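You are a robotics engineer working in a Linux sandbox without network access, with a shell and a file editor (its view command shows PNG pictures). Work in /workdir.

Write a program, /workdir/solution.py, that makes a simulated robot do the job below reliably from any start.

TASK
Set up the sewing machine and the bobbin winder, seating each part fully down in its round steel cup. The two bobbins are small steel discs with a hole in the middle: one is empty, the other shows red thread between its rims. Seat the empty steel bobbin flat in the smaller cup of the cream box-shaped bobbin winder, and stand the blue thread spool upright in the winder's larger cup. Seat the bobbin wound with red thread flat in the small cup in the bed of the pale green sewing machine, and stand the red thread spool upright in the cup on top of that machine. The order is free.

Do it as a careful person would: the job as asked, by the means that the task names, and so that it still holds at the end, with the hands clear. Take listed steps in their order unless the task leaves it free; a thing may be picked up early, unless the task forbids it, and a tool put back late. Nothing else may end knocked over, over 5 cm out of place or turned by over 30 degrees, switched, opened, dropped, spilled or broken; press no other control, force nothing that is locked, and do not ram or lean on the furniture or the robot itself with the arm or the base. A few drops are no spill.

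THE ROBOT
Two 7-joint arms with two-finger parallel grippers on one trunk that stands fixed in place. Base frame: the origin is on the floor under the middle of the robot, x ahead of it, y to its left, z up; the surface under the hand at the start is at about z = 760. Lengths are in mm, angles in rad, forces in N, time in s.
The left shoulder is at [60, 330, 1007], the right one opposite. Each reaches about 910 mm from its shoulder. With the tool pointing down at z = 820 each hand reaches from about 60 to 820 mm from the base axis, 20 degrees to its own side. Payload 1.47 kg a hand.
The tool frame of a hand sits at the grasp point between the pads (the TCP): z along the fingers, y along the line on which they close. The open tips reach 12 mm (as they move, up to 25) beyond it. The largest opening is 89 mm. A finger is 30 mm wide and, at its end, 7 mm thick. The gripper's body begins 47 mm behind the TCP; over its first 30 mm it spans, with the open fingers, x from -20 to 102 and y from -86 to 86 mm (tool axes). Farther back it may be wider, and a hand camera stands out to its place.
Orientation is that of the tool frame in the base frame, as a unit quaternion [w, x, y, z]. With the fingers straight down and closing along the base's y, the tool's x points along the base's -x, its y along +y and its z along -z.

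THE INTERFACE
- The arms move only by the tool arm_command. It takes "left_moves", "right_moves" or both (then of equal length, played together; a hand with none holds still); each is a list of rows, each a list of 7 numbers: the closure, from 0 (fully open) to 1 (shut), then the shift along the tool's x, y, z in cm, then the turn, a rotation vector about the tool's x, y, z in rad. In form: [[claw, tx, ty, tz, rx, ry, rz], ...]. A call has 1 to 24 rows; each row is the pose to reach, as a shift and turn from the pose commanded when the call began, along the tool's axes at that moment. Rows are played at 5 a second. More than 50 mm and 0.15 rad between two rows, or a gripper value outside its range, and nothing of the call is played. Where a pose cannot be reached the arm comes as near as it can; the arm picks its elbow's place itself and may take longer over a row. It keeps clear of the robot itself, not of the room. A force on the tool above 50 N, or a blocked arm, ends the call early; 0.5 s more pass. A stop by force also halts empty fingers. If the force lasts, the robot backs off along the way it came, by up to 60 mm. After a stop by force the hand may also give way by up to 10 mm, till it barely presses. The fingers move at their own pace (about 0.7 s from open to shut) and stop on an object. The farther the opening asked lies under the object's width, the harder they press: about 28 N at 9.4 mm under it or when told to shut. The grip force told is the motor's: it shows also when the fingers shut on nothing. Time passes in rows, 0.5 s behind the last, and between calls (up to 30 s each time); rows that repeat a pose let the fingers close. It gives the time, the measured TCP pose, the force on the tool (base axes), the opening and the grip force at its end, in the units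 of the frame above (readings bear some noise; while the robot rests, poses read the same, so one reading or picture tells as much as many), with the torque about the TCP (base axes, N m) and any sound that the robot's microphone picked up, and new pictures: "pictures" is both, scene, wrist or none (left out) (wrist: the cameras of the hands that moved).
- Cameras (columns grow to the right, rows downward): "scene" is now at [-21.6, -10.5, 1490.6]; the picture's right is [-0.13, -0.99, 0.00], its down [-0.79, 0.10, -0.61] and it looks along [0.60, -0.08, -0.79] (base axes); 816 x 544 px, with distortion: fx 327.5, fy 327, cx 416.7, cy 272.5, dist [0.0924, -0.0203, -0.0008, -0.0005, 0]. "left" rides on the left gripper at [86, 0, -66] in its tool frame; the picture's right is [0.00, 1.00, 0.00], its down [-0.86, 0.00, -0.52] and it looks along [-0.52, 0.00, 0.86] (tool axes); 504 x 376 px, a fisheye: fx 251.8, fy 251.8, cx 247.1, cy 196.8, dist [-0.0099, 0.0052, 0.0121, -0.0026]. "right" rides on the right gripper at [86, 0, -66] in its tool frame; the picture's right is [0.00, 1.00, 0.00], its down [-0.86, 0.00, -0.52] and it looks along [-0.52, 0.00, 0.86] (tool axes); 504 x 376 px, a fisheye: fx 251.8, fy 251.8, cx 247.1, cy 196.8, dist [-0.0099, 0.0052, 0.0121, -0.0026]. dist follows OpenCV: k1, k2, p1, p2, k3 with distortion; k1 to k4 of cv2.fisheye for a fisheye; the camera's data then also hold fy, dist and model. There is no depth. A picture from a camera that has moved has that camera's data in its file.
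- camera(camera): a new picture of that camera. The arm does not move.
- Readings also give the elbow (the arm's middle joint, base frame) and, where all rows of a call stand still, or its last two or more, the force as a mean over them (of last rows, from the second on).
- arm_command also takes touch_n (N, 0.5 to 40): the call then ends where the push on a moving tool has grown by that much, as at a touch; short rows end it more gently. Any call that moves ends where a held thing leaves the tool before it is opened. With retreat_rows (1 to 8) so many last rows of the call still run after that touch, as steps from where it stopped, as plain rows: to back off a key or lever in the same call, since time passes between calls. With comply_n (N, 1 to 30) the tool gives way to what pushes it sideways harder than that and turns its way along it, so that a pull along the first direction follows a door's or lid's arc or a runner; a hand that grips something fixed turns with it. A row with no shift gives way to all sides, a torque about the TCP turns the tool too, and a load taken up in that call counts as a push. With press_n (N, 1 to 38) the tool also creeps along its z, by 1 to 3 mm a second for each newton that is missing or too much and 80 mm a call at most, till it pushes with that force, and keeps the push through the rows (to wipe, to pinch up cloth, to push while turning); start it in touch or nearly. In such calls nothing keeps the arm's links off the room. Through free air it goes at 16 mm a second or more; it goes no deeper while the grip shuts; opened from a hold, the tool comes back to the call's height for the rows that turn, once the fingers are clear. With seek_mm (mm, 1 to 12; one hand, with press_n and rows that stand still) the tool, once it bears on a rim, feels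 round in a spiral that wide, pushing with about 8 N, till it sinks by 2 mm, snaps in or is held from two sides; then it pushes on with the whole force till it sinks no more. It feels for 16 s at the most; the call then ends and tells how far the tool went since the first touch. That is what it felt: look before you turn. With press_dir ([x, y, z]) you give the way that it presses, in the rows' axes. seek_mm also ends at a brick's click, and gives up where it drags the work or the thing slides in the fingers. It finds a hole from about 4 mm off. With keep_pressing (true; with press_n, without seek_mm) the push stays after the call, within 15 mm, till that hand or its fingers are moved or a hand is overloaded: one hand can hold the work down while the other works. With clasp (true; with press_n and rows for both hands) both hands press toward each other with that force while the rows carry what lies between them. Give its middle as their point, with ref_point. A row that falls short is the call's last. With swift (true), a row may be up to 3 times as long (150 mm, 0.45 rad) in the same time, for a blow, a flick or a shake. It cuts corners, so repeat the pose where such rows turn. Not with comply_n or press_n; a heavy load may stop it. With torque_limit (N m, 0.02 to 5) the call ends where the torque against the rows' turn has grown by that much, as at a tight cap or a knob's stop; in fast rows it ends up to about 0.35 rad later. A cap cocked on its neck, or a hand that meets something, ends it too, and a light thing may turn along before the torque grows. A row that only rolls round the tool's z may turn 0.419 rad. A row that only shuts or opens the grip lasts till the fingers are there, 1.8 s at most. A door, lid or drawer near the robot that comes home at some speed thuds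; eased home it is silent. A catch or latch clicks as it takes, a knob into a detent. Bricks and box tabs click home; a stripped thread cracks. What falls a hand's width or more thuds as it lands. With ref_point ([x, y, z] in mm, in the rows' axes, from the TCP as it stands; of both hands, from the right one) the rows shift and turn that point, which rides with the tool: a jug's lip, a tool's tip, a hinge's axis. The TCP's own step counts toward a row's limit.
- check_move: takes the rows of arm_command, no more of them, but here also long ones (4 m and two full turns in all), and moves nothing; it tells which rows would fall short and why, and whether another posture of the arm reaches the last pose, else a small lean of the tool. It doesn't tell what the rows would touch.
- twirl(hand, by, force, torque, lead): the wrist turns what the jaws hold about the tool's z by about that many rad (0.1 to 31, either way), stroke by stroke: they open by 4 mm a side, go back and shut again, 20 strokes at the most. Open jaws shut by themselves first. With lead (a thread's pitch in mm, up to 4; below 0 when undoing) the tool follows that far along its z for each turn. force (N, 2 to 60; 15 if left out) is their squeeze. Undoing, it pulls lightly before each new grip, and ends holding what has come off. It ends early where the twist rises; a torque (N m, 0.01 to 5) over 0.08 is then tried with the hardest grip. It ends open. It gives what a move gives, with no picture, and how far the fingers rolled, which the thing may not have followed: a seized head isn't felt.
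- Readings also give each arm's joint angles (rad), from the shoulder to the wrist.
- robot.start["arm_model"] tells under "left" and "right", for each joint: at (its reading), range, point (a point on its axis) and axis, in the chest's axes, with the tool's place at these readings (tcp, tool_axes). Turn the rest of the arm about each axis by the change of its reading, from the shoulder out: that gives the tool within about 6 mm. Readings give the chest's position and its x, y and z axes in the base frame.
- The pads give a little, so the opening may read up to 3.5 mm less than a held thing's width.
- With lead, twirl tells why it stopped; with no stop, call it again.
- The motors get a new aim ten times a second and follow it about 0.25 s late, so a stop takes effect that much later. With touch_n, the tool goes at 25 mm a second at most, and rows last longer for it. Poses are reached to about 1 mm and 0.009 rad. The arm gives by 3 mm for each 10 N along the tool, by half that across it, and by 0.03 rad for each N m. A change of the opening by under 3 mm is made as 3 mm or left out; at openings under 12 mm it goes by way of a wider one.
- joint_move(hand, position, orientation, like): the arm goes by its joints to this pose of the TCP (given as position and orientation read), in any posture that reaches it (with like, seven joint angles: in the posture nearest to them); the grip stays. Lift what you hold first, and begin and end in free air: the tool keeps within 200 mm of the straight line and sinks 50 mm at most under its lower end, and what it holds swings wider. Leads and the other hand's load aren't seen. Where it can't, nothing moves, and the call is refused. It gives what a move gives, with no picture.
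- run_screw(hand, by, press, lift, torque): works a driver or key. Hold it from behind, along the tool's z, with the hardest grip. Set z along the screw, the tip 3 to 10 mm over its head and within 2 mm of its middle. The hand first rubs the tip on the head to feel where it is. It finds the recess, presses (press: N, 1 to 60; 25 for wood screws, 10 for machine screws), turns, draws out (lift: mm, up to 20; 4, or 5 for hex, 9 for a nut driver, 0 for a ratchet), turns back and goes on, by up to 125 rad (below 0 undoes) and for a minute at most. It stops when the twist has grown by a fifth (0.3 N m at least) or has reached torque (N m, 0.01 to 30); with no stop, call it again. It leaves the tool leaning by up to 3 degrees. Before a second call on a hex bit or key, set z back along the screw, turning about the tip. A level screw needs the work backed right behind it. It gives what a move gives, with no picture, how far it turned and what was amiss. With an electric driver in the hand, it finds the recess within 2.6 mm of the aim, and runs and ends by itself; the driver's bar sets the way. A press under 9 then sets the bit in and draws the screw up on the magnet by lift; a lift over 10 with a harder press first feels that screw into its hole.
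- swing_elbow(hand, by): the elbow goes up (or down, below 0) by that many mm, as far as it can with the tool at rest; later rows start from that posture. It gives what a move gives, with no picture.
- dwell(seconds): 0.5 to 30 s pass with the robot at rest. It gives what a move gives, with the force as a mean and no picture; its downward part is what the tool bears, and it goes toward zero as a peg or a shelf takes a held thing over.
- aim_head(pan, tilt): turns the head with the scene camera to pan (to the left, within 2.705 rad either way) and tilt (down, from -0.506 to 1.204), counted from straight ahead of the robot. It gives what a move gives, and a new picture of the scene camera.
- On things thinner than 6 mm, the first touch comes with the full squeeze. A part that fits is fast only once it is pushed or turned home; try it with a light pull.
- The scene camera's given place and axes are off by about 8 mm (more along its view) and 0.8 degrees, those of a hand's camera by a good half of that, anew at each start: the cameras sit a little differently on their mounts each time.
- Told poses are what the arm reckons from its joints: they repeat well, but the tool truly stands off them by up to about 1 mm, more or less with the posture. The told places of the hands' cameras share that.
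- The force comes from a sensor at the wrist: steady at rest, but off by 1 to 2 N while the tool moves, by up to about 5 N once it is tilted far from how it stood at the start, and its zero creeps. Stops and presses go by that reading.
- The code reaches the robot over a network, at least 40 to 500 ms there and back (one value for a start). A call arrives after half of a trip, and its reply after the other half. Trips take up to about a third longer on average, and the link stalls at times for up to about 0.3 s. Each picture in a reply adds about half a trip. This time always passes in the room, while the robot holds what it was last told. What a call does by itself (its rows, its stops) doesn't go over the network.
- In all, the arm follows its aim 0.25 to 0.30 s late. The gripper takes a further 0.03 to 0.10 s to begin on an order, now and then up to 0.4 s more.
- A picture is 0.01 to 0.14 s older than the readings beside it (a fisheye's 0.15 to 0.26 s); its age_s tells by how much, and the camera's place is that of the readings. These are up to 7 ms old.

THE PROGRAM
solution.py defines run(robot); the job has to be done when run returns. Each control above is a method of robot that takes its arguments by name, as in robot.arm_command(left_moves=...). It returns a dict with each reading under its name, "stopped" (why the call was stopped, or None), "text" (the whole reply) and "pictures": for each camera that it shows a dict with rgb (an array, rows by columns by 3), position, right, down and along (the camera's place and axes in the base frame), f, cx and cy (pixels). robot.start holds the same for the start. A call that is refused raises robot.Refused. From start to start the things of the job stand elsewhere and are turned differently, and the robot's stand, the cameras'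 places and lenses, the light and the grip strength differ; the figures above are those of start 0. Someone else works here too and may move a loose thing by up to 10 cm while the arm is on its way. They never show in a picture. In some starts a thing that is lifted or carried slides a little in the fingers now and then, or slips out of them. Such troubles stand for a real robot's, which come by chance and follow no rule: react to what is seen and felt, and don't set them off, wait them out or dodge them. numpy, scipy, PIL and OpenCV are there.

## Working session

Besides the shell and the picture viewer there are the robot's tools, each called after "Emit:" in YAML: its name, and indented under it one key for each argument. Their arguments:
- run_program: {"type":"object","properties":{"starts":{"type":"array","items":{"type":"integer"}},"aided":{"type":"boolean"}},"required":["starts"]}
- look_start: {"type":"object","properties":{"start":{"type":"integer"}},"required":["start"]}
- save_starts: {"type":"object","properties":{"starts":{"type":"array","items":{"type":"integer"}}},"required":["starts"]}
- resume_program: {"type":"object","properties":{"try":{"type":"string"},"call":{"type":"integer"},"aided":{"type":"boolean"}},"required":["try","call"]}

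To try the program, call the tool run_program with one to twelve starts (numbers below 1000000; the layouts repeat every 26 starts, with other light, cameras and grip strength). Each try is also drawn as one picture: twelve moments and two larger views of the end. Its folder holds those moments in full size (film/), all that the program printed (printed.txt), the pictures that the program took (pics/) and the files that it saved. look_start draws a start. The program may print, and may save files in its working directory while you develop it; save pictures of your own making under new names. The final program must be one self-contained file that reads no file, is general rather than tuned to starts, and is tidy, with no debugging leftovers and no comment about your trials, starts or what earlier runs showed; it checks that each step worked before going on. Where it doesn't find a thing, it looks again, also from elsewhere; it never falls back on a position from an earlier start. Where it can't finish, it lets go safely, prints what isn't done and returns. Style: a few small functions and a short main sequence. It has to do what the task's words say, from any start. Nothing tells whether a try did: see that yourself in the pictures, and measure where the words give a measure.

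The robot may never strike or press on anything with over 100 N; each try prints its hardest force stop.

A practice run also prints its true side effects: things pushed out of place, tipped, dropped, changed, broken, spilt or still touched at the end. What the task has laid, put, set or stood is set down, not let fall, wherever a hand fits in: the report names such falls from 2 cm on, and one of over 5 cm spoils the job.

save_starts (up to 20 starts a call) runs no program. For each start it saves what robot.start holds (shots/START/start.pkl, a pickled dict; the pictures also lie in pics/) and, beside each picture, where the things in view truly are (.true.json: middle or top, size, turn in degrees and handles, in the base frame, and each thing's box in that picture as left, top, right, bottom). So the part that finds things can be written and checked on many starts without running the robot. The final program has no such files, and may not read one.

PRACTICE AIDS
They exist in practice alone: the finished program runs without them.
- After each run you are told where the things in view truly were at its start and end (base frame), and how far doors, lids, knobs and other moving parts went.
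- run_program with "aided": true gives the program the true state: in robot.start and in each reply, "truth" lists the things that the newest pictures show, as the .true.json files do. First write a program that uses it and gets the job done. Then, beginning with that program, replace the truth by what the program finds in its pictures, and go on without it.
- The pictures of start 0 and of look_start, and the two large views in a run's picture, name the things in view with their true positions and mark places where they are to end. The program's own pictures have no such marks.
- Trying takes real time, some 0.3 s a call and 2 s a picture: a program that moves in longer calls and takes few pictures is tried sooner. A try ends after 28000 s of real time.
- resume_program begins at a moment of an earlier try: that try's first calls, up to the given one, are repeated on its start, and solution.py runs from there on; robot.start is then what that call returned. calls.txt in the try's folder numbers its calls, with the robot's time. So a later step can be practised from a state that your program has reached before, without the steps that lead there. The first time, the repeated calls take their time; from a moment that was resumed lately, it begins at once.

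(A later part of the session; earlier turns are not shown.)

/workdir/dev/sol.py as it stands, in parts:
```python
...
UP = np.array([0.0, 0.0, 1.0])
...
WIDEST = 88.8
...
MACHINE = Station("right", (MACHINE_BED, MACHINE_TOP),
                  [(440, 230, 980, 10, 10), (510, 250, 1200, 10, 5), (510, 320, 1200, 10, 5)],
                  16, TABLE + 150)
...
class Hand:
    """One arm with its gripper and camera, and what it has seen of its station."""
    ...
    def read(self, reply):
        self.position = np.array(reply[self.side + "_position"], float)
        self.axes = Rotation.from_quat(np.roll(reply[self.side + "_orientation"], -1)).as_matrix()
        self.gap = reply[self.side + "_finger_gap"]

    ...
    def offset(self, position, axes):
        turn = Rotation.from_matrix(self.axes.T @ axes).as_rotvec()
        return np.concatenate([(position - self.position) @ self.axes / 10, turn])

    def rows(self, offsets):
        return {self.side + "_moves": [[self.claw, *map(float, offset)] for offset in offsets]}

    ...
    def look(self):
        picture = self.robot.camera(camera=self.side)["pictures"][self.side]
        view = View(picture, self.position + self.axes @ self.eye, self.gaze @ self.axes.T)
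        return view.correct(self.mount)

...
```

Emit:
run_program:
  starts: [100,101,102,103,104,105]

```text
start 100: the program ran to its end; ended at 499 s after 292 calls; force stops 0; side effects: none; picture: runs/019_start100/film.png
truly, at the start (base frame, mm): bare steel bobbin middle [504.0, 207.0, 766.0], turned 14.0 degrees; bobbin winder's chuck top [605.0, 90.0, 804.0], turned -90.0 degrees; blue thread spool middle [464.0, 358.0, 781.0], turned -40.0 degrees; bobbin winder's spool cup top [605.0, 10.0, 803.0], turned -90.0 degrees; red bobbin middle [436.0, -109.0, 766.0], turned 133.0 degrees; sewing machine's bobbin cup top [564.0, -290.0, 813.0], turned -90.0 degrees; red thread spool middle [448.0, -480.0, 781.0], turned -164.0 degrees; sewing machine's spool cup top [626.0, -340.0, 1028.0], turned -90.0 degrees; button press lever middle [629.0, 298.0, 1082.0], turned to 0.0 degrees (shut 0.0, open 66.0); sewing machine sew key middle [586.0, -198.0, 925.0], slid to -0.0 (shut 0.0, open 2.0); sewing machine foot lifter middle [626.0, -152.0, 943.0], turned to 40.0 degrees (shut 0.0, open 40.0)
truly, at the end (base frame, mm): bare steel bobbin middle [605.0, 89.0, 810.0], turned 18.0 degrees; bobbin winder's chuck top [605.0, 90.0, 804.0], turned -89.0 degrees; blue thread spool middle [605.0, 10.0, 824.0], turned -42.0 degrees; bobbin winder's spool cup top [605.0, 10.0, 803.0], turned -90.0 degrees; red bobbin middle [564.0, -290.0, 819.0], turned 136.0 degrees; sewing machine's bobbin cup top [564.0, -290.0, 813.0], turned -90.0 degrees; red thread spool middle [626.0, -340.0, 1049.0], turned -165.0 degrees; sewing machine's spool cup top [626.0, -340.0, 1028.0], turned -90.0 degrees; button press lever middle [629.0, 298.0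, 1082.0], turned to 0.0 degrees (shut 0.0, open 66.0); sewing machine sew key middle [586.0, -198.0, 925.0], slid to -0.0 (shut 0.0, open 2.0); sewing machine hand wheel middle [626.0, -536.0, 970.0], turned to -0.0 degrees (shut 0.0, open 180.0); sewing machine foot lifter middle [626.0, -152.0, 943.0], turned to 39.9 degrees (shut 0.0, open 40.0); sewing machine middle [626.0, -330.0, 899.0], turned -90.0 degrees; sewing machine switch middle [568.0, -470.0, 850.0], turned to -7.0 degrees (shut -7.0, open 7.0)
truly, parts that move: button press lever turns from 0 (shut) to 66 (open) degrees: 0 at the start, 0 to 0 on the way, 0 at the end; sewing machine sew key slides from 0 (shut) to 2 (open) mm: -0 at the start, -0 to -0 on the way, -0 at the end; sewing machine foot lifter turns from 0 (shut) to 40 (open) degrees: 40 at the start, 39.9 to 40 on the way, 39.9 at the end; sewing machine hand wheel turns from 0 (shut) to 180 (open) degrees: -0 at the start, -0 to -0 on the way, -0 at the end; sewing machine switch turns from -7 (shut) to 7 (open) degrees: -7 at the start, -7 to -7 on the way, -7 at the end; bobbin winder spindle turns from 0 (shut) to 90 (open) degrees: -0 at the start, -0 to 2.4 on the way, 1.3 at the end; button press ram slides from 0 (shut) to 76 (open) mm: 0 at the start, 0 to 0 on the way, 0 at the end; bobbin winder switch turns from -7 (shut) to 7 (open) degrees: -7 at the start, -7 to -7 on the way, -7 at the end
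All four parts are seated.

start 101: the program ran to its end; ended at 545 s after 325 calls; force stops 0; side effects: none; picture: runs/019_start101/film.png
truly, at the start (base frame, mm): bare steel bobbin middle [502.0, 181.0, 766.0], turned -128.0 degrees; bobbin winder's chuck top [655.0, 90.0, 804.0], turned -90.0 degrees; blue thread spool middle [521.0, 285.0, 781.0], turned 7.0 degrees; bobbin winder's spool cup top [655.0, 10.0, 803.0], turned -90.0 degrees; red bobbin middle [458.0, -169.0, 766.0], turned -5.0 degrees; sewing machine's bobbin cup top [614.0, -290.0, 813.0], turned -90.0 degrees; red thread spool middle [413.0, -196.0, 781.0], turned 84.0 degrees; sewing machine's spool cup top [676.0, -340.0, 1028.0], turned -90.0 degrees; button press lever middle [679.0, 298.0, 1082.0], turned to 0.0 degrees (shut 0.0, open 66.0)
truly, at the end (base frame, mm): bare steel bobbin middle [656.0, 90.0, 810.0], turned -129.0 degrees; bobbin winder's chuck top [655.0, 90.0, 804.0], turned -91.0 degrees; blue thread spool middle [656.0, 11.0, 824.0], turned 10.0 degrees; bobbin winder's spool cup top [655.0, 10.0, 803.0], turned -90.0 degrees; red bobbin middle [614.0, -291.0, 819.0], turned -3.0 degrees; sewing machine's bobbin cup top [614.0, -290.0, 813.0], turned -90.0 degrees; red thread spool middle [675.0, -340.0, 1049.0], turned 84.0 degrees; sewing machine's spool cup top [676.0, -340.0, 1028.0], turned -90.0 degrees; button press lever middle [679.0, 298.0, 1082.0], turned to 0.0 degrees (shut 0.0, open 66.0); sewing machine sew key middle [636.0, -198.0, 925.0], slid to -0.0 (shut 0.0, open 2.0)
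truly, parts that move: button press lever turns from 0 (shut) to 66 (open) degrees: 0 at the start, 0 to 0 on the way, 0 at the end; sewing machine sew key slides from 0 (shut) to 2 (open) mm: -0 at the start, -0 to -0 on the way, -0 at the end; bobbin winder switch turns from -7 (shut) to 7 (open) degrees: -7 at the start, -7 to -7 on the way, -7 at the end; bobbin winder spindle turns from 0 (shut) to 90 (open) degrees: -0 at the start, -0.6 to -0 on the way, -0.6 at the end; button press ram slides from 0 (shut) to 76 (open) mm: 0 at the start, 0 to 0 on the way, 0 at the end; wool winder crank turns from 0 (shut) to 180 (open) degrees: 0 at the start, 0 to 0 on the way, 0 at the end; wool winder spindle turns from 0 (shut) to 90 (open) degrees: 0 at the start, 0 to 0 on the way, 0 at the end; sewing machine foot lifter turns from 0 (shut) to 40 (open) degrees: 40 at the start, 39.9 to 40 on the way, 39.9 at the end
empty bobbin: it has moved
All four parts are seated.

start 102: the program ran to its end; ended at 539 s after 291 calls; force stops 1, the hardest at 50 N; side effects: none; picture: runs/019_start102/film.png
truly, at the start (base frame, mm): bare steel bobbin middle [463.0, 161.0, 766.0], turned 23.0 degrees; bobbin winder's chuck top [605.0, 90.0, 804.0], turned -90.0 degrees; blue thread spool middle [473.0, 300.0, 781.0], turned -97.0 degrees; bobbin winder's spool cup top [605.0, 10.0, 803.0], turned -90.0 degrees; red bobbin middle [411.0, -167.0, 766.0], turned -142.0 degrees; sewing machine's bobbin cup top [564.0, -290.0, 813.0], turned -90.0 degrees; red thread spool middle [498.0, -468.0, 781.0], turned 82.0 degrees; sewing machine's spool cup top [626.0, -340.0, 1028.0], turned -90.0 degrees; button press lever middle [629.0, 298.0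, 1082.0], turned to 0.0 degrees (shut 0.0, open 66.0)
truly, at the end (base frame, mm): bare steel bobbin middle [605.0, 90.0, 810.0], turned 27.0 degrees; bobbin winder's chuck top [605.0, 90.0, 804.0], turned -90.0 degrees; blue thread spool middle [605.0, 11.0, 824.0], turned -98.0 degrees; bobbin winder's spool cup top [605.0, 10.0, 803.0], turned -90.0 degrees; red bobbin middle [565.0, -290.0, 819.0], turned -124.0 degrees; sewing machine's bobbin cup top [564.0, -290.0, 813.0], turned -90.0 degrees; red thread spool middle [626.0, -340.0, 1049.0], turned 82.0 degrees; sewing machine's spool cup top [626.0, -340.0, 1028.0], turned -90.0 degrees; button press lever middle [629.0, 298.0, 1082.0], turned to 0.0 degrees (shut 0.0, open 66.0); sewing machine sew key middle [586.0, -198.0, 925.0], slid to -0.0 (shut 0.0, open 2.0); sewing machine hand wheel middle [626.0, -536.0, 970.0], turned to 0.0 degrees (shut 0.0, open 180.0); sewing machine foot lifter middle [626.0, -152.0, 943.0], turned to 39.9 degrees (shut 0.0, open 40.0); sewing machine middle [626.0, -330.0, 899.0], turned -90.0 degrees; sewing machine switch middle [568.0, -470.0, 850.0], turned to -7.0 degrees (shut -7.0, open 7.0); sewing machine needle bar middle [614.0, -198.0, 880.0], slid to 0.4 (shut 0.0, open 15.0)
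truly, parts that move: button press lever turns from 0 (shut) to 66 (open) degrees: 0 at the start, 0 to 0 on the way, 0 at the end; sewing machine sew key slides from 0 (shut) to 2 (open) mm: -0 at the start, -0 to -0 on the way, -0 at the end; sewing machine hand wheel turns from 0 (shut) to 180 (open) degrees: 0 at the start, 0 to 0 on the way, 0 at the end; sewing machine foot lifter turns from 0 (shut) to 40 (open) degrees: 40 at the start, 39.9 to 40 on the way, 39.9 at the end; sewing machine switch turns from -7 (shut) to 7 (open) degrees: -7 at the start, -7 to -7 on the way, -7 at the end; sewing machine needle bar slides from 0 (shut) to 15 (open) mm: 0.3 at the start, 0.3 to 0.4 on the way, 0.4 at the end; bobbin winder spindle turns from 0 (shut) to 90 (open) degrees: -0 at the start, -0.3 to 0.2 on the way, -0.3 at the end; button press ram slides from 0 (shut) to 76 (open) mm: 0 at the start, 0 to 0 on the way, 0 at the end
All four parts are seated.

start 103: the program ran to its end; ended at 537 s after 291 calls; force stops 0; side effects: none; picture: runs/019_start103/film.png
truly, at the start (base frame, mm): bare steel bobbin middle [443.0, 158.0, 766.0], turned -169.0 degrees; bobbin winder's chuck top [605.0, 90.0, 804.0], turned -90.0 degrees; blue thread spool middle [376.0, 81.0, 781.0], turned -54.0 degrees; bobbin winder's spool cup top [605.0, 10.0, 803.0], turned -90.0 degrees; red bobbin middle [416.0, -280.0, 766.0], turned -6.0 degrees; sewing machine's bobbin cup top [564.0, -290.0, 813.0], turned -90.0 degrees; red thread spool middle [448.0, -191.0, 781.0], turned 158.0 degrees; sewing machine's spool cup top [626.0, -340.0, 1028.0], turned -90.0 degrees; button press lever middle [629.0, 298.0, 1082.0], turned to 0.0 degrees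 (shut 0.0, open 66.0); sewing machine foot lifter middle [626.0, -152.0, 943.0], turned to 40.0 degrees (shut 0.0, open 40.0); sewing machine sew key middle [586.0, -198.0, 925.0], slid to -0.0 (shut 0.0, open 2.0)
truly, at the end (base frame, mm): bare steel bobbin middle [606.0, 91.0, 810.0], turned -169.0 degrees; bobbin winder's chuck top [605.0, 90.0, 804.0], turned -89.0 degrees; blue thread spool middle [606.0, 10.0, 824.0], turned -55.0 degrees; bobbin winder's spool cup top [605.0, 10.0, 803.0], turned -90.0 degrees; red bobbin middle [564.0, -288.0, 819.0], turned -5.0 degrees; sewing machine's bobbin cup top [564.0, -290.0, 813.0], turned -90.0 degrees; red thread spool middle [626.0, -340.0, 1049.0], turned 158.0 degrees; sewing machine's spool cup top [626.0, -340.0, 1028.0], turned -90.0 degrees; button press lever middle [629.0, 298.0, 1082.0], turned to 0.0 degrees (shut 0.0, open 66.0); sewing machine sew key middle [586.0, -198.0, 925.0], slid to -0.0 (shut 0.0, open 2.0); sewing machine hand wheel middle [626.0, -536.0, 970.0], turned to -0.0 degrees (shut 0.0, open 180.0); sewing machine foot lifter middle [626.0, -152.0, 943.0], turned to 39.9 degrees (shut 0.0, open 40.0); sewing machine middle [626.0, -330.0, 899.0], turned -90.0 degrees; sewing machine switch middle [568.0, -470.0, 850.0], turned to -7.0 degrees (shut -7.0, open 7.0); sewing machine needle bar middle [614.0, -198.0, 880.0], slid to 0.4 (shut 0.0, open 15.0)
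truly, parts that move: button press lever turns from 0 (shut) to 66 (open) degrees: 0 at the start, 0 to 0 on the way, 0 at the end; sewing machine foot lifter turns from 0 (shut) to 40 (open) degrees: 40 at the start, 39.9 to 40 on the way, 39.9 at the end; sewing machine sew key slides from 0 (shut) to 2 (open) mm: -0 at the start, -0 to -0 on the way, -0 at the end; sewing machine hand wheel turns from 0 (shut) to 180 (open) degrees: -0 at the start, -0 to -0 on the way, -0 at the end; sewing machine switch turns from -7 (shut) to 7 (open) degrees: -7 at the start, -7 to -7 on the way, -7 at the end; bobbin winder spindle turns from 0 (shut) to 90 (open) degrees: -0 at the start, -0.1 to 1.2 on the way, 1.2 at the end; bobbin winder switch turns from -7 (shut) to 7 (open) degrees: -7 at the start, -7 to -7 on the way, -7 at the end; button press ram slides from 0 (shut) to 76 (open) mm: 0 at the start, 0 to 0 on the way, 0 at the end
All four parts are seated.

start 104: the program ran to its end; ended at 550 s after 328 calls; force stops 0; side effects: none; picture: runs/019_start104/film.png
truly, at the start (base frame, mm): bare steel bobbin middle [495.0, 136.0, 766.0], turned 67.0 degrees; bobbin winder's chuck top [605.0, 140.0, 804.0], turned -90.0 degrees; blue thread spool middle [516.0, 274.0, 781.0], turned -16.0 degrees; bobbin winder's spool cup top [605.0, 60.0, 803.0], turned -90.0 degrees; red bobbin middle [432.0, -97.0, 766.0], turned -134.0 degrees; sewing machine's bobbin cup top [564.0, -240.0, 813.0], turned -90.0 degrees; red thread spool middle [340.0, -429.0, 781.0], turned -85.0 degrees; sewing machine's spool cup top [626.0, -290.0, 1028.0], turned -90.0 degrees; button press lever middle [629.0, 348.0, 1082.0], turned to 0.0 degrees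 (shut 0.0, open 66.0); sewing machine sew key middle [586.0, -148.0, 925.0], slid to -0.0 (shut 0.0, open 2.0); sewing machine foot lifter middle [626.0, -103.0, 943.0], turned to 40.0 degrees (shut 0.0, open 40.0)
truly, at the end (base frame, mm): bare steel bobbin middle [607.0, 140.0, 810.0], turned 70.0 degrees; bobbin winder's chuck top [605.0, 140.0, 804.0], turned -91.0 degrees; blue thread spool middle [604.0, 61.0, 824.0], turned -10.0 degrees; bobbin winder's spool cup top [605.0, 60.0, 803.0], turned -90.0 degrees; red bobbin middle [564.0, -240.0, 819.0], turned -130.0 degrees; sewing machine's bobbin cup top [564.0, -240.0, 813.0], turned -90.0 degrees; red thread spool middle [626.0, -289.0, 1049.0], turned -86.0 degrees; sewing machine's spool cup top [626.0, -290.0, 1028.0], turned -90.0 degrees; button press lever middle [629.0, 348.0, 1082.0], turned to 0.0 degrees (shut 0.0, open 66.0); sewing machine hand wheel middle [626.0, -486.0, 970.0], turned to -0.0 degrees (shut 0.0, open 180.0); sewing machine sew key middle [586.0, -148.0, 925.0], slid to -0.0 (shut 0.0, open 2.0); sewing machine switch middle [568.0, -420.0, 850.0], turned to -7.0 degrees (shut -7.0, open 7.0); sewing machine middle [626.0, -280.0, 899.0], turned -90.0 degrees
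truly, parts that move: button press lever turns from 0 (shut) to 66 (open) degrees: 0 at the start, 0 to 0 on the way, 0 at the end; sewing machine sew key slides from 0 (shut) to 2 (open) mm: -0 at the start, -0 to -0 on the way, -0 at the end; sewing machine foot lifter turns from 0 (shut) to 40 (open) degrees: 40 at the start, 39.9 to 40 on the way, 39.9 at the end; sewing machine hand wheel turns from 0 (shut) to 180 (open) degrees: -0 at the start, -0 to -0 on the way, -0 at the end; sewing machine switch turns from -7 (shut) to 7 (open) degrees: -7 at the start, -7 to -7 on the way, -7 at the end; bobbin winder spindle turns from 0 (shut) to 90 (open) degrees: -0 at the start, -0.8 to -0 on the way, -0.6 at the end; bobbin winder switch turns from -7 (shut) to 7 (open) degrees: -7 at the start, -7 to -7 on the way, -7 at the end; button press ram slides from 0 (shut) to 76 (open) mm: 0 at the start, 0 to 0 on the way, 0 at the end
blue thread spool: it has moved
All four parts are seated.

start 105: the program ran to its end; ended at 658 s after 367 calls; force stops 0; side effects: none; picture: runs/019_start105/film.png
truly, at the start (base frame, mm): bare steel bobbin middle [486.0, 126.0, 766.0], turned 92.0 degrees; bobbin winder's chuck top [605.0, 140.0, 804.0], turned -90.0 degrees; blue thread spool middle [436.0, 390.0, 781.0], turned 129.0 degrees; bobbin winder's spool cup top [605.0, 60.0, 803.0], turned -90.0 degrees; red bobbin middle [433.0, -78.0, 766.0], turned -159.0 degrees; sewing machine's bobbin cup top [564.0, -240.0, 813.0], turned -90.0 degrees; red thread spool middle [416.0, -343.0, 781.0], turned -31.0 degrees; sewing machine's spool cup top [626.0, -290.0, 1028.0], turned -90.0 degrees; sewing machine sew key middle [586.0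, -148.0, 925.0], slid to -0.0 (shut 0.0, open 2.0)
truly, at the end (base frame, mm): bare steel bobbin middle [605.0, 140.0, 810.0], turned 89.0 degrees; bobbin winder's chuck top [605.0, 140.0, 804.0], turned -90.0 degrees; blue thread spool middle [606.0, 60.0, 824.0], turned 122.0 degrees; bobbin winder's spool cup top [605.0, 60.0, 803.0], turned -90.0 degrees; red bobbin middle [564.0, -240.0, 819.0], turned -168.0 degrees; sewing machine's bobbin cup top [564.0, -240.0, 813.0], turned -90.0 degrees; red thread spool middle [626.0, -290.0, 1049.0], turned -33.0 degrees; sewing machine's spool cup top [626.0, -290.0, 1028.0], turned -90.0 degrees; button press lever middle [629.0, 348.0, 1082.0], turned to 0.0 degrees (shut 0.0, open 66.0); sewing machine hand wheel middle [626.0, -486.0, 970.0], turned to -0.0 degrees (shut 0.0, open 180.0); sewing machine sew key middle [586.0, -148.0, 925.0], slid to -0.0 (shut 0.0, open 2.0); sewing machine switch middle [568.0, -420.0, 850.0], turned to -7.0 degrees (shut -7.0, open 7.0); sewing machine middle [626.0, -280.0, 899.0], turned -90.0 degrees
truly, parts that move: sewing machine sew key slides from 0 (shut) to 2 (open) mm: -0 at the start, -0 to -0 on the way, -0 at the end; button press lever turns from 0 (shut) to 66 (open) degrees: 0 at the start, 0 to 0 on the way, 0 at the end; sewing machine hand wheel turns from 0 (shut) to 180 (open) degrees: -0 at the start, -0 to -0 on the way, -0 at the end; sewing machine switch turns from -7 (shut) to 7 (open) degrees: -7 at the start, -7 to -7 on the way, -7 at the end; bobbin winder spindle turns from 0 (shut) to 90 (open) degrees: -0 at the start, -0.1 to 0.4 on the way, 0.4 at the end; bobbin winder switch turns from -7 (shut) to 7 (open) degrees: -7 at the start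, -7 to -7 on the way, -7 at the end; button press ram slides from 0 (shut) to 76 (open) mm: 0 at the start, 0 to 0 on the way, 0 at the end; sewing machine foot lifter turns from 0 (shut) to 40 (open) degrees: 40 at the start, 39.9 to 40 on the way, 39.9 at the end
red thread spool: it slipped out of the fingers
red bobbin: the grip missed it
All four parts are seated.
```

```bash
cd /workdir && cp dev/sol.py dev/sol_v3.py && cat dev/sol.py dev/tail.py > solution.py; sed -i 's/if r.get(.stopped.) and .as was asked. not in r\[.stopped.\]:/if r.get("stopped"):/' solution.py; grep -n 'if r.get("stopped")' solution.py
```

```text
711:            if r.get("stopped"):
```

Emit:
run_program:
  starts: [102,105]
  aided: true

```text
start 102: the program ran to its end; ended at 554 s after 291 calls; force stops 0; side effects: none; picture: runs/020_start102/film.png
truly, at the start (base frame, mm): bare steel bobbin middle [463.0, 161.0, 766.0], turned 23.0 degrees; bobbin winder's chuck top [605.0, 90.0, 804.0], turned -90.0 degrees; blue thread spool middle [473.0, 300.0, 781.0], turned -97.0 degrees; bobbin winder's spool cup top [605.0, 10.0, 803.0], turned -90.0 degrees; red bobbin middle [411.0, -167.0, 766.0], turned -142.0 degrees; sewing machine's bobbin cup top [564.0, -290.0, 813.0], turned -90.0 degrees; red thread spool middle [498.0, -468.0, 781.0], turned 82.0 degrees; sewing machine's spool cup top [626.0, -340.0, 1028.0], turned -90.0 degrees; button press lever middle [629.0, 298.0, 1082.0], turned to 0.0 degrees (shut 0.0, open 66.0)
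truly, at the end (base frame, mm): bare steel bobbin middle [606.0, 91.0, 810.0], turned 27.0 degrees; bobbin winder's chuck top [605.0, 90.0, 804.0], turned -90.0 degrees; blue thread spool middle [605.0, 10.0, 824.0], turned -97.0 degrees; bobbin winder's spool cup top [605.0, 10.0, 803.0], turned -90.0 degrees; red bobbin middle [563.0, -290.0, 819.0], turned -141.0 degrees; sewing machine's bobbin cup top [564.0, -290.0, 813.0], turned -90.0 degrees; red thread spool middle [626.0, -340.0, 1049.0], turned 88.0 degrees; sewing machine's spool cup top [626.0, -340.0, 1028.0], turned -90.0 degrees; button press lever middle [629.0, 298.0, 1082.0], turned to 0.0 degrees (shut 0.0, open 66.0); sewing machine sew key middle [586.0, -198.0, 925.0], slid to -0.0 (shut 0.0, open 2.0); sewing machine hand wheel middle [626.0, -536.0, 970.0], turned to 0.0 degrees (shut 0.0, open 180.0); sewing machine foot lifter middle [626.0, -152.0, 943.0], turned to 39.9 degrees (shut 0.0, open 40.0); sewing machine middle [626.0, -330.0, 899.0], turned -90.0 degrees; sewing machine switch middle [568.0, -470.0, 850.0], turned to -7.0 degrees (shut -7.0, open 7.0); sewing machine needle bar middle [614.0, -198.0, 880.0], slid to 0.4 (shut 0.0, open 15.0)
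truly, parts that move: button press lever turns from 0 (shut) to 66 (open) degrees: 0 at the start, 0 to 0 on the way, 0 at the end; sewing machine sew key slides from 0 (shut) to 2 (open) mm: -0 at the start, -0 to -0 on the way, -0 at the end; sewing machine hand wheel turns from 0 (shut) to 180 (open) degrees: 0 at the start, 0 to 0 on the way, 0 at the end; sewing machine foot lifter turns from 0 (shut) to 40 (open) degrees: 40 at the start, 39.9 to 40 on the way, 39.9 at the end; sewing machine switch turns from -7 (shut) to 7 (open) degrees: -7 at the start, -7 to -7 on the way, -7 at the end; sewing machine needle bar slides from 0 (shut) to 15 (open) mm: 0.3 at the start, 0.3 to 0.4 on the way, 0.4 at the end; bobbin winder spindle turns from 0 (shut) to 90 (open) degrees: -0 at the start, -0 to 0.4 on the way, 0 at the end; bobbin winder switch turns from -7 (shut) to 7 (open) degrees: -7 at the start, -7 to -7 on the way, -7 at the end
All four parts are seated.

start 105: the program ran to its end; ended at 535 s after 291 calls; force stops 0; side effects: none; picture: runs/020_start105/film.png
truly, at the start (base frame, mm): bare steel bobbin middle [486.0, 126.0, 766.0], turned 92.0 degrees; bobbin winder's chuck top [605.0, 140.0, 804.0], turned -90.0 degrees; blue thread spool middle [436.0, 390.0, 781.0], turned 129.0 degrees; bobbin winder's spool cup top [605.0, 60.0, 803.0], turned -90.0 degrees; red bobbin middle [433.0, -78.0, 766.0], turned -159.0 degrees; sewing machine's bobbin cup top [564.0, -240.0, 813.0], turned -90.0 degrees; red thread spool middle [416.0, -343.0, 781.0], turned -31.0 degrees; sewing machine's spool cup top [626.0, -290.0, 1028.0], turned -90.0 degrees; sewing machine sew key middle [586.0, -148.0, 925.0], slid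 to -0.0 (shut 0.0, open 2.0)
truly, at the end (base frame, mm): bare steel bobbin middle [606.0, 140.0, 810.0], turned 89.0 degrees; bobbin winder's chuck top [605.0, 140.0, 804.0], turned -87.0 degrees; blue thread spool middle [605.0, 59.0, 824.0], turned 122.0 degrees; bobbin winder's spool cup top [605.0, 60.0, 803.0], turned -90.0 degrees; red bobbin middle [564.0, -241.0, 819.0], turned -163.0 degrees; sewing machine's bobbin cup top [564.0, -240.0, 813.0], turned -90.0 degrees; red thread spool middle [625.0, -290.0, 1049.0], turned -31.0 degrees; sewing machine's spool cup top [626.0, -290.0, 1028.0], turned -90.0 degrees; button press lever middle [629.0, 348.0, 1082.0], turned to 0.0 degrees (shut 0.0, open 66.0); sewing machine hand wheel middle [626.0, -486.0, 970.0], turned to -0.0 degrees (shut 0.0, open 180.0); sewing machine sew key middle [586.0, -148.0, 925.0], slid to -0.0 (shut 0.0, open 2.0); sewing machine switch middle [568.0, -420.0, 850.0], turned to -7.0 degrees (shut -7.0, open 7.0); sewing machine middle [626.0, -280.0, 899.0], turned -90.0 degrees
truly, parts that move: sewing machine sew key slides from 0 (shut) to 2 (open) mm: -0 at the start, -0 to -0 on the way, -0 at the end; button press lever turns from 0 (shut) to 66 (open) degrees: 0 at the start, 0 to 0 on the way, 0 at the end; sewing machine hand wheel turns from 0 (shut) to 180 (open) degrees: -0 at the start, -0 to -0 on the way, -0 at the end; sewing machine switch turns from -7 (shut) to 7 (open) degrees: -7 at the start, -7 to -7 on the way, -7 at the end; bobbin winder spindle turns from 0 (shut) to 90 (open) degrees: -0 at the start, -0 to 2.5 on the way, 2.5 at the end; bobbin winder switch turns from -7 (shut) to 7 (open) degrees: -7 at the start, -7 to -7 on the way,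 -7 at the end; button press ram slides from 0 (shut) to 76 (open) mm: 0 at the start, 0 to 0 on the way, 0 at the end; sewing machine foot lifter turns from 0 (shut) to 40 (open) degrees: 40 at the start, 39.9 to 40 on the way, 39.9 at the end
All four parts are seated.
```

```bash
cd /workdir && grep -n "STOP\|pick\|lower" runs/020_start102/dev.txt | cut -c1-200; python3 - <<'EOF'
def T(p): return [float(l.split()[1]) for l in open(p)]
a,b=T('runs/019_start102/calls.txt'),T('runs/020_start102/calls.txt')
import numpy as np
da,db=np.diff(a),np.diff(b)
for i in np.where(abs(da-db)>0.45)[0]: print(i+2,round(da[i],1),round(db[i],1))
EOF
```

```text
8:  pick 0.54 [15.2, -0.0, 43.0] 30.7 at [473.0, 300.0] yaw 9 call 60
9:  STOP call 66 stopped in row 22 (left hand): the force on the tool changed by as much as was asked; the  [600.7, 9.7, 848.5] [-1.3, -0.2, 0.5]
10:  lower [0.5, -0.2, 0.1]
20:  pick 0.48 [15.5, 0.0, 43.1] 31.9 at [499.0, -468.0] yaw 10 call 135
21:  STOP call 142 stopped in row 22 (right hand): the force on the tool changed by as much as was asked; the [622.0, -339.1, 1073.5] [-0.5, -0.4, 0.7]
22:  lower [-0.0, 0.0, -0.1]
31:  pick 0.41 [10.3, 0.0, 31.8] 20.5 at [463.0, 161.0] yaw 10 call 189
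32:  STOP call 195 stopped in row 19 (left hand): the force on the tool changed by as much as was asked; the  [601.0, 89.9, 839.3] [-0.9, -0.4, 0.3]
33:  lower [0.1, -0.1, 2.2]
42:  pick 0.43 [9.8, 0.0, 31.3] 20.8 at [411.0, -166.0] yaw 10 call 242
43:  STOP call 248 stopped in row 19 (right hand): the force on the tool changed by as much as was asked; the [559.0, -288.8, 846.9] [-0.8, 0.0, 1.1]
44:  lower [-0.1, -0.2, 1.4]
26 8.4 9.2
49 9.2 12.3
60 1.9 1.4
101 8.5 9.1
124 11.1 12.3
178 13.8 18.1
183 4.4 4.9
231 13.2 14.4
273 2.7 3.2
```

```bash
cd /workdir && cat > dev/probe.py <<'EOF'

def run(robot):
    h=Hand(robot,MACHINE);h.claw=1
    print(h.position,h.gap)
    for k in range(1):
        offsets = np.linspace(0, h.offset(h.position-18.5*UP, h.axes), 25)[1:]
        r=robot.arm_command(touch_n=4, **h.rows(offsets));h.read(r)
        print(r['text'][:900])
    r=robot.dwell(seconds=1);print(r['right_ft_force'],r['right_position'],r['right_finger_gap'])
    h.look()
    r=robot.arm_command(**{'right_moves':[[1-40.4/WIDEST,0,0,0,0,0,0]]});print(r['text'][:600])
EOF
cat dev/sol.py dev/probe.py > solution.py
```

```text
(no output)
```

Emit:
resume_program:
  try: "019_start102"
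  call: 247
  aided: true

```text
start 102: the program ran to its end; ended at 465 s after 5 calls; force stops 0; side effects: none; picture: runs/021_start102/film.png
truly, at the start (base frame, mm): bare steel bobbin middle [463.0, 161.0, 766.0], turned 23.0 degrees; bobbin winder's chuck top [605.0, 90.0, 804.0], turned -90.0 degrees; blue thread spool middle [473.0, 300.0, 781.0], turned -97.0 degrees; bobbin winder's spool cup top [605.0, 10.0, 803.0], turned -90.0 degrees; red bobbin middle [411.0, -167.0, 766.0], turned -142.0 degrees; sewing machine's bobbin cup top [564.0, -290.0, 813.0], turned -90.0 degrees; red thread spool middle [498.0, -468.0, 781.0], turned 82.0 degrees; sewing machine's spool cup top [626.0, -340.0, 1028.0], turned -90.0 degrees; button press lever middle [629.0, 298.0, 1082.0], turned to 0.0 degrees (shut 0.0, open 66.0)
truly, at the end (base frame, mm): bare steel bobbin middle [605.0, 90.0, 810.0], turned 27.0 degrees; bobbin winder's chuck top [605.0, 90.0, 804.0], turned -90.0 degrees; blue thread spool middle [605.0, 11.0, 824.0], turned -98.0 degrees; bobbin winder's spool cup top [605.0, 10.0, 803.0], turned -90.0 degrees; red bobbin middle [565.0, -290.0, 819.0], turned -124.0 degrees; sewing machine's bobbin cup top [564.0, -290.0, 813.0], turned -90.0 degrees; red thread spool middle [626.0, -340.0, 1049.0], turned 82.0 degrees; sewing machine's spool cup top [626.0, -340.0, 1028.0], turned -90.0 degrees; sewing machine middle [626.0, -330.0, 899.0], turned -90.0 degrees; sewing machine needle bar middle [614.0, -198.0, 880.0], slid to 0.4 (shut 0.0, open 15.0); sewing machine presser foot middle [628.0, -198.0, 851.0], slid to 16.0 (shut 0.0, open 16.0); sewing machine sew key middle [586.0, -198.0, 925.0], slid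 to -0.0 (shut 0.0, open 2.0); sewing machine foot lifter middle [626.0, -152.0, 943.0], turned to 39.9 degrees (shut 0.0, open 40.0); sewing machine switch middle [568.0, -470.0, 850.0], turned to -7.0 degrees (shut -7.0, open 7.0); sewing machine hand wheel middle [626.0, -536.0, 970.0], turned to -0.0 degrees (shut 0.0, open 180.0); denim patch middle [432.0, -18.0, 763.0], its own corners [[519.0, -70.0, 763.0], [505.0, 47.0, 765.0], [348.0, 32.0, 763.0], [362.0, -85.0, 763.0]], 100% lying open
truly, parts that move: button press lever turns from 0 (shut) to 66 (open) degrees: 0 at the start, 0 to 0 on the way, 0 at the end; sewing machine sew key slides from 0 (shut) to 2 (open) mm: -0 at the start, -0 to -0 on the way, -0 at the end; sewing machine hand wheel turns from 0 (shut) to 180 (open) degrees: 0 at the start, 0 to 0 on the way, -0 at the end; sewing machine foot lifter turns from 0 (shut) to 40 (open) degrees: 40 at the start, 39.9 to 40 on the way, 39.9 at the end; sewing machine switch turns from -7 (shut) to 7 (open) degrees: -7 at the start, -7 to -7 on the way, -7 at the end; sewing machine needle bar slides from 0 (shut) to 15 (open) mm: 0.3 at the start, 0.3 to 0.4 on the way, 0.4 at the end; bobbin winder spindle turns from 0 (shut) to 90 (open) degrees: -0 at the start, -0.3 to 0.2 on the way, -0.3 at the end; button press ram slides from 0 (shut) to 76 (open) mm: 0 at the start, 0 to 0 on the way, 0 at the end
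[ 559.1 -289.   858.2] 19.5
time: 461.8
left_position: [329.6, 330.1, 1199.1]
left_orientation: [0.002, -0.129, 0.992, -0.002]
left_ft_force: [-0.8, -0.2, -0.2]
left_ft_torque: [0.03, -0.11, 0.0]
left_finger_gap: 88.7
left_grip_force: 0.1
left_joint angles: [0.742, -0.672, -0.389, 1.874, -0.251, 1.885, -2.532]
left_elbow: [-33.0, 442.1, 1266.8]
right_position: [559.4, -288.8, 847.1]
right_orientation: [0.216, 0.085, 0.973, -0.019]
right_ft_force: [-0.5, -0.3, 0.7]
right_ft_torque: [0.04, -0.05, 0.03]
right_finger_gap: 19.5
right_grip_force: 27.8
right_joint angles: [0.771, 0.147, -0.681, 2.47, -0.204, 0.141, -2.656]
right_elbow: [142.9, -296.1, 1291.0]
right joints allow a turn about the tool's z of: [6.283, -0.524]
chest position: [0.3, -0.0, 1007.1]
chest axes: [[1.0, 0.0, 0.0], [0.0, 1.0, 0.0], [0.0, 0.0, 1.0]]
head pan, tilt: [-0.038, 0.752]
stopped in row 19 (right hand): the force on the tool changed by as mu
[-0.8, -0.3, 0.6] [559.4, -288.8, 847.2] 19.5
time: 465.1
left_position: [329.6, 330.1, 1199.1]
left_orientation: [0.002, -0.129, 0.992, -0.002]
left_ft_force: [-0.9, -0.3, -0.2]
left_mean force: [-0.73, -0.26, -0.29]
left_ft_torque: [0.03, -0.12, 0.0]
left_finger_gap: 88.7
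left_grip_force: 0.0
left_joint angles: [0.742, -0.672, -0.389, 1.874, -0.251, 1.885, -2.532]
left_elbow: [-33.0, 442.1, 1266.8]
right_position: [559.4, -288.8, 847.1]
right_orientation: [0.216, 0.085, 0.973, -0.018]
right_ft_force: [-0.7, -0.3, 0.5]
right_mean force: [-0.63, -0.29, 0.53]
right_ft_torque: [0.04, -0.05, 0.03]
right_finger_gap: 40.3
right_grip_force: 0.0
```

```bash
cd /workdir && cat > solution.py <<'EOF'
def run(robot):
    s=robot.start
    print(s['stopped'],[(k,s[k]) for k in s if k.endswith(('position','force','gap'))])
EOF
python3 - <<'EOF'
def T(p): return [float(l.split()[1]) for l in open(p)]
a,b=T('/workdir/runs/019_start102/calls.txt'),T('/workdir/runs/020_start102/calls.txt')
for c in 59,60,66,67,134,135,142,143,188,189,195,196,241,242,248,249: print(c,round(a[c-1]-a[c-2],1),round(b[c-1]-b[c-2],1),end=' | ')
EOF
```

```text
59 5.7 5.7 | 60 1.9 1.4 | 66 4.9 5.2 | 67 1.4 1.1 | 134 5.7 5.7 | 135 1.4 1.4 | 142 5.2 5.2 | 143 1.1 1.1 | 188 5.7 5.7 | 189 1.6 1.4 | 195 4.6 4.5 | 196 1.1 1.5 | 241 5.7 5.7 | 242 1.4 1.3 | 248 4.5 4.5 | 249 1.1 1.1 | 
```

Emit:
resume_program:
  try: "019_start102"
  call: 60
  aided: true

```text
start 102: the program ran to its end; ended at 104 s after 0 calls; force stops 0; side effects: spool blue is still touched; picture: runs/022_start102/film.png
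truly, at the start (base frame, mm): bare steel bobbin middle [463.0, 161.0, 766.0], turned 23.0 degrees; bobbin winder's chuck top [605.0, 90.0, 804.0], turned -90.0 degrees; blue thread spool middle [473.0, 300.0, 781.0], turned -97.0 degrees; bobbin winder's spool cup top [605.0, 10.0, 803.0], turned -90.0 degrees; red bobbin middle [411.0, -167.0, 766.0], turned -142.0 degrees; sewing machine's bobbin cup top [564.0, -290.0, 813.0], turned -90.0 degrees; red thread spool middle [498.0, -468.0, 781.0], turned 82.0 degrees; sewing machine's spool cup top [626.0, -340.0, 1028.0], turned -90.0 degrees; button press lever middle [629.0, 298.0, 1082.0], turned to 0.0 degrees (shut 0.0, open 66.0)
truly, at the end (base frame, mm): bare steel bobbin middle [463.0, 161.0, 766.0], turned 23.0 degrees; bobbin winder's chuck top [605.0, 90.0, 804.0], turned -90.0 degrees; blue thread spool middle [473.0, 300.0, 781.0], turned -98.0 degrees; bobbin winder's spool cup top [605.0, 10.0, 803.0], turned -90.0 degrees; red bobbin middle [411.0, -167.0, 766.0], turned -142.0 degrees; sewing machine's bobbin cup top [564.0, -290.0, 813.0], turned -90.0 degrees; red thread spool middle [498.0, -468.0, 781.0], turned 82.0 degrees; sewing machine's spool cup top [626.0, -340.0, 1028.0], turned -90.0 degrees; button blank middle [586.0, 440.0, 763.0], turned 90.0 degrees; button blank middle [636.0, 440.0, 763.0], turned 90.0 degrees; bobbin winder spindle middle [605.0, 90.0, 804.0], turned to -0.0 degrees (shut 0.0, open 90.0); bobbin winder switch middle [547.0, 50.0, 780.0], turned to -7.0 degrees (shut -7.0, open 7.0); button blank middle [686.0, 440.0, 763.0], turned 90.0 degrees; button press ram middle [701.0, 329.0, 937.0], slid to 0.0 (shut 0.0, open 76.0); bobbin winder middle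 [595.0, 50.0, 787.0], turned -90.0 degrees; brass thimble middle [750.0, 230.0, 771.0], turned 90.0 degrees
truly, parts that move: button press lever turns from 0 (shut) to 66 (open) degrees: 0 at the start, 0 to 0 on the way, 0 at the end; sewing machine sew key slides from 0 (shut) to 2 (open) mm: -0 at the start, -0 to -0 on the way, -0 at the end; sewing machine hand wheel turns from 0 (shut) to 180 (open) degrees: 0 at the start, 0 to 0 on the way, 0 at the end; sewing machine foot lifter turns from 0 (shut) to 40 (open) degrees: 40 at the start, 40 to 40 on the way, 40 at the end; sewing machine switch turns from -7 (shut) to 7 (open) degrees: -7 at the start, -7 to -7 on the way, -7 at the end; sewing machine needle bar slides from 0 (shut) to 15 (open) mm: 0.3 at the start, 0.3 to 0.3 on the way, 0.3 at the end; bobbin winder spindle turns from 0 (shut) to 90 (open) degrees: -0 at the start, -0 to -0 on the way, -0 at the end; button press ram slides from 0 (shut) to 76 (open) mm: 0 at the start, 0 to 0 on the way, 0 at the end
None [('left_position', [468.3, 299.6, 805.5]), ('left_ft_force', [-0.5, -0.3, 0.2]), ('left_mean force', [-0.49, -0.2, 0.17]), ('left_finger_gap', 30.4), ('left_grip_force', 28.0), ('right_position', [330.1, -330.3, 1199.7]), ('right_ft_force', [0.0, -0.4, 0.2]), ('right_mean force', [-0.04, -0.29, 0.16]), ('right_finger_gap', 88.7), ('right_grip_force', 0.2), ('chest position', [0.3, -0.0, 1007.1])]
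```

Emit:
resume_program:
  try: "019_start102"
  call: 67
  aided: true

```text
start 102: the program ran to its end; ended at 119 s after 0 calls; force stops 0; side effects: none; picture: runs/023_start102/film.png
truly, at the start (base frame, mm): bare steel bobbin middle [463.0, 161.0, 766.0], turned 23.0 degrees; bobbin winder's chuck top [605.0, 90.0, 804.0], turned -90.0 degrees; blue thread spool middle [473.0, 300.0, 781.0], turned -97.0 degrees; bobbin winder's spool cup top [605.0, 10.0, 803.0], turned -90.0 degrees; red bobbin middle [411.0, -167.0, 766.0], turned -142.0 degrees; sewing machine's bobbin cup top [564.0, -290.0, 813.0], turned -90.0 degrees; red thread spool middle [498.0, -468.0, 781.0], turned 82.0 degrees; sewing machine's spool cup top [626.0, -340.0, 1028.0], turned -90.0 degrees; button press lever middle [629.0, 298.0, 1082.0], turned to 0.0 degrees (shut 0.0, open 66.0)
truly, at the end (base frame, mm): bare steel bobbin middle [463.0, 161.0, 766.0], turned 23.0 degrees; bobbin winder's chuck top [605.0, 90.0, 804.0], turned -90.0 degrees; blue thread spool middle [605.0, 11.0, 824.0], turned -98.0 degrees; bobbin winder's spool cup top [605.0, 10.0, 803.0], turned -90.0 degrees; red bobbin middle [411.0, -167.0, 766.0], turned -142.0 degrees; sewing machine's bobbin cup top [564.0, -290.0, 813.0], turned -90.0 degrees; red thread spool middle [498.0, -468.0, 781.0], turned 82.0 degrees; sewing machine's spool cup top [626.0, -340.0, 1028.0], turned -90.0 degrees; bobbin winder middle [595.0, 50.0, 787.0], turned -90.0 degrees; bobbin winder spindle middle [605.0, 90.0, 804.0], turned to 0.0 degrees (shut 0.0, open 90.0); bobbin winder switch middle [547.0, 50.0, 780.0], turned to -7.0 degrees (shut -7.0, open 7.0); bobbin winder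 cord middle [748.0, 52.0, 775.0]; sewing machine foot lifter middle [626.0, -152.0, 943.0], turned to 40.0 degrees (shut 0.0, open 40.0); denim patch middle [432.0, -18.0, 763.0], its own corners [[519.0, -70.0, 763.0], [505.0, 47.0, 765.0], [348.0, 32.0, 763.0], [362.0, -85.0, 763.0]], 100% lying open; bobbin winder plug middle [800.0, 30.0, 781.0], turned 89.0 degrees; sewing machine presser foot middle [628.0, -198.0, 852.0], slid to 16.0 (shut 0.0, open 16.0)
truly, parts that move: button press lever turns from 0 (shut) to 66 (open) degrees: 0 at the start, 0 to 0 on the way, 0 at the end; bobbin winder spindle turns from 0 (shut) to 90 (open) degrees: -0 at the start, -0 to -0 on the way, 0 at the end; bobbin winder switch turns from -7 (shut) to 7 (open) degrees: -7 at the start, -7 to -7 on the way, -7 at the end; button press ram slides from 0 (shut) to 76 (open) mm: 0 at the start, 0 to 0 on the way, 0 at the end; sewing machine foot lifter turns from 0 (shut) to 40 (open) degrees: 40 at the start, 40 to 40 on the way, 40 at the end; sewing machine sew key slides from 0 (shut) to 2 (open) mm: -0 at the start, -0 to -0 on the way, -0 at the end; sewing machine needle bar slides from 0 (shut) to 15 (open) mm: 0.3 at the start, 0.3 to 0.3 on the way, 0.3 at the end; sewing machine presser foot slides from 0 (shut) to 16 (open) mm: 16 at the start, 16 to 16 on the way, 16 at the end
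None [('left_position', [600.4, 9.8, 848.6]), ('left_ft_force', [-0.7, -0.3, -0.1]), ('left_mean force', [-0.73, -0.23, -0.01]), ('left_finger_gap', 51.1), ('left_grip_force', 0.1), ('right_position', [330.1, -330.3, 1199.7]), ('right_ft_force', [-0.2, -0.1, 0.3]), ('right_mean force', [-0.23, -0.2, 0.2]), ('right_finger_gap', 88.7), ('right_grip_force', 0.2), ('chest position', [0.3, -0.0, 1007.1])]
```

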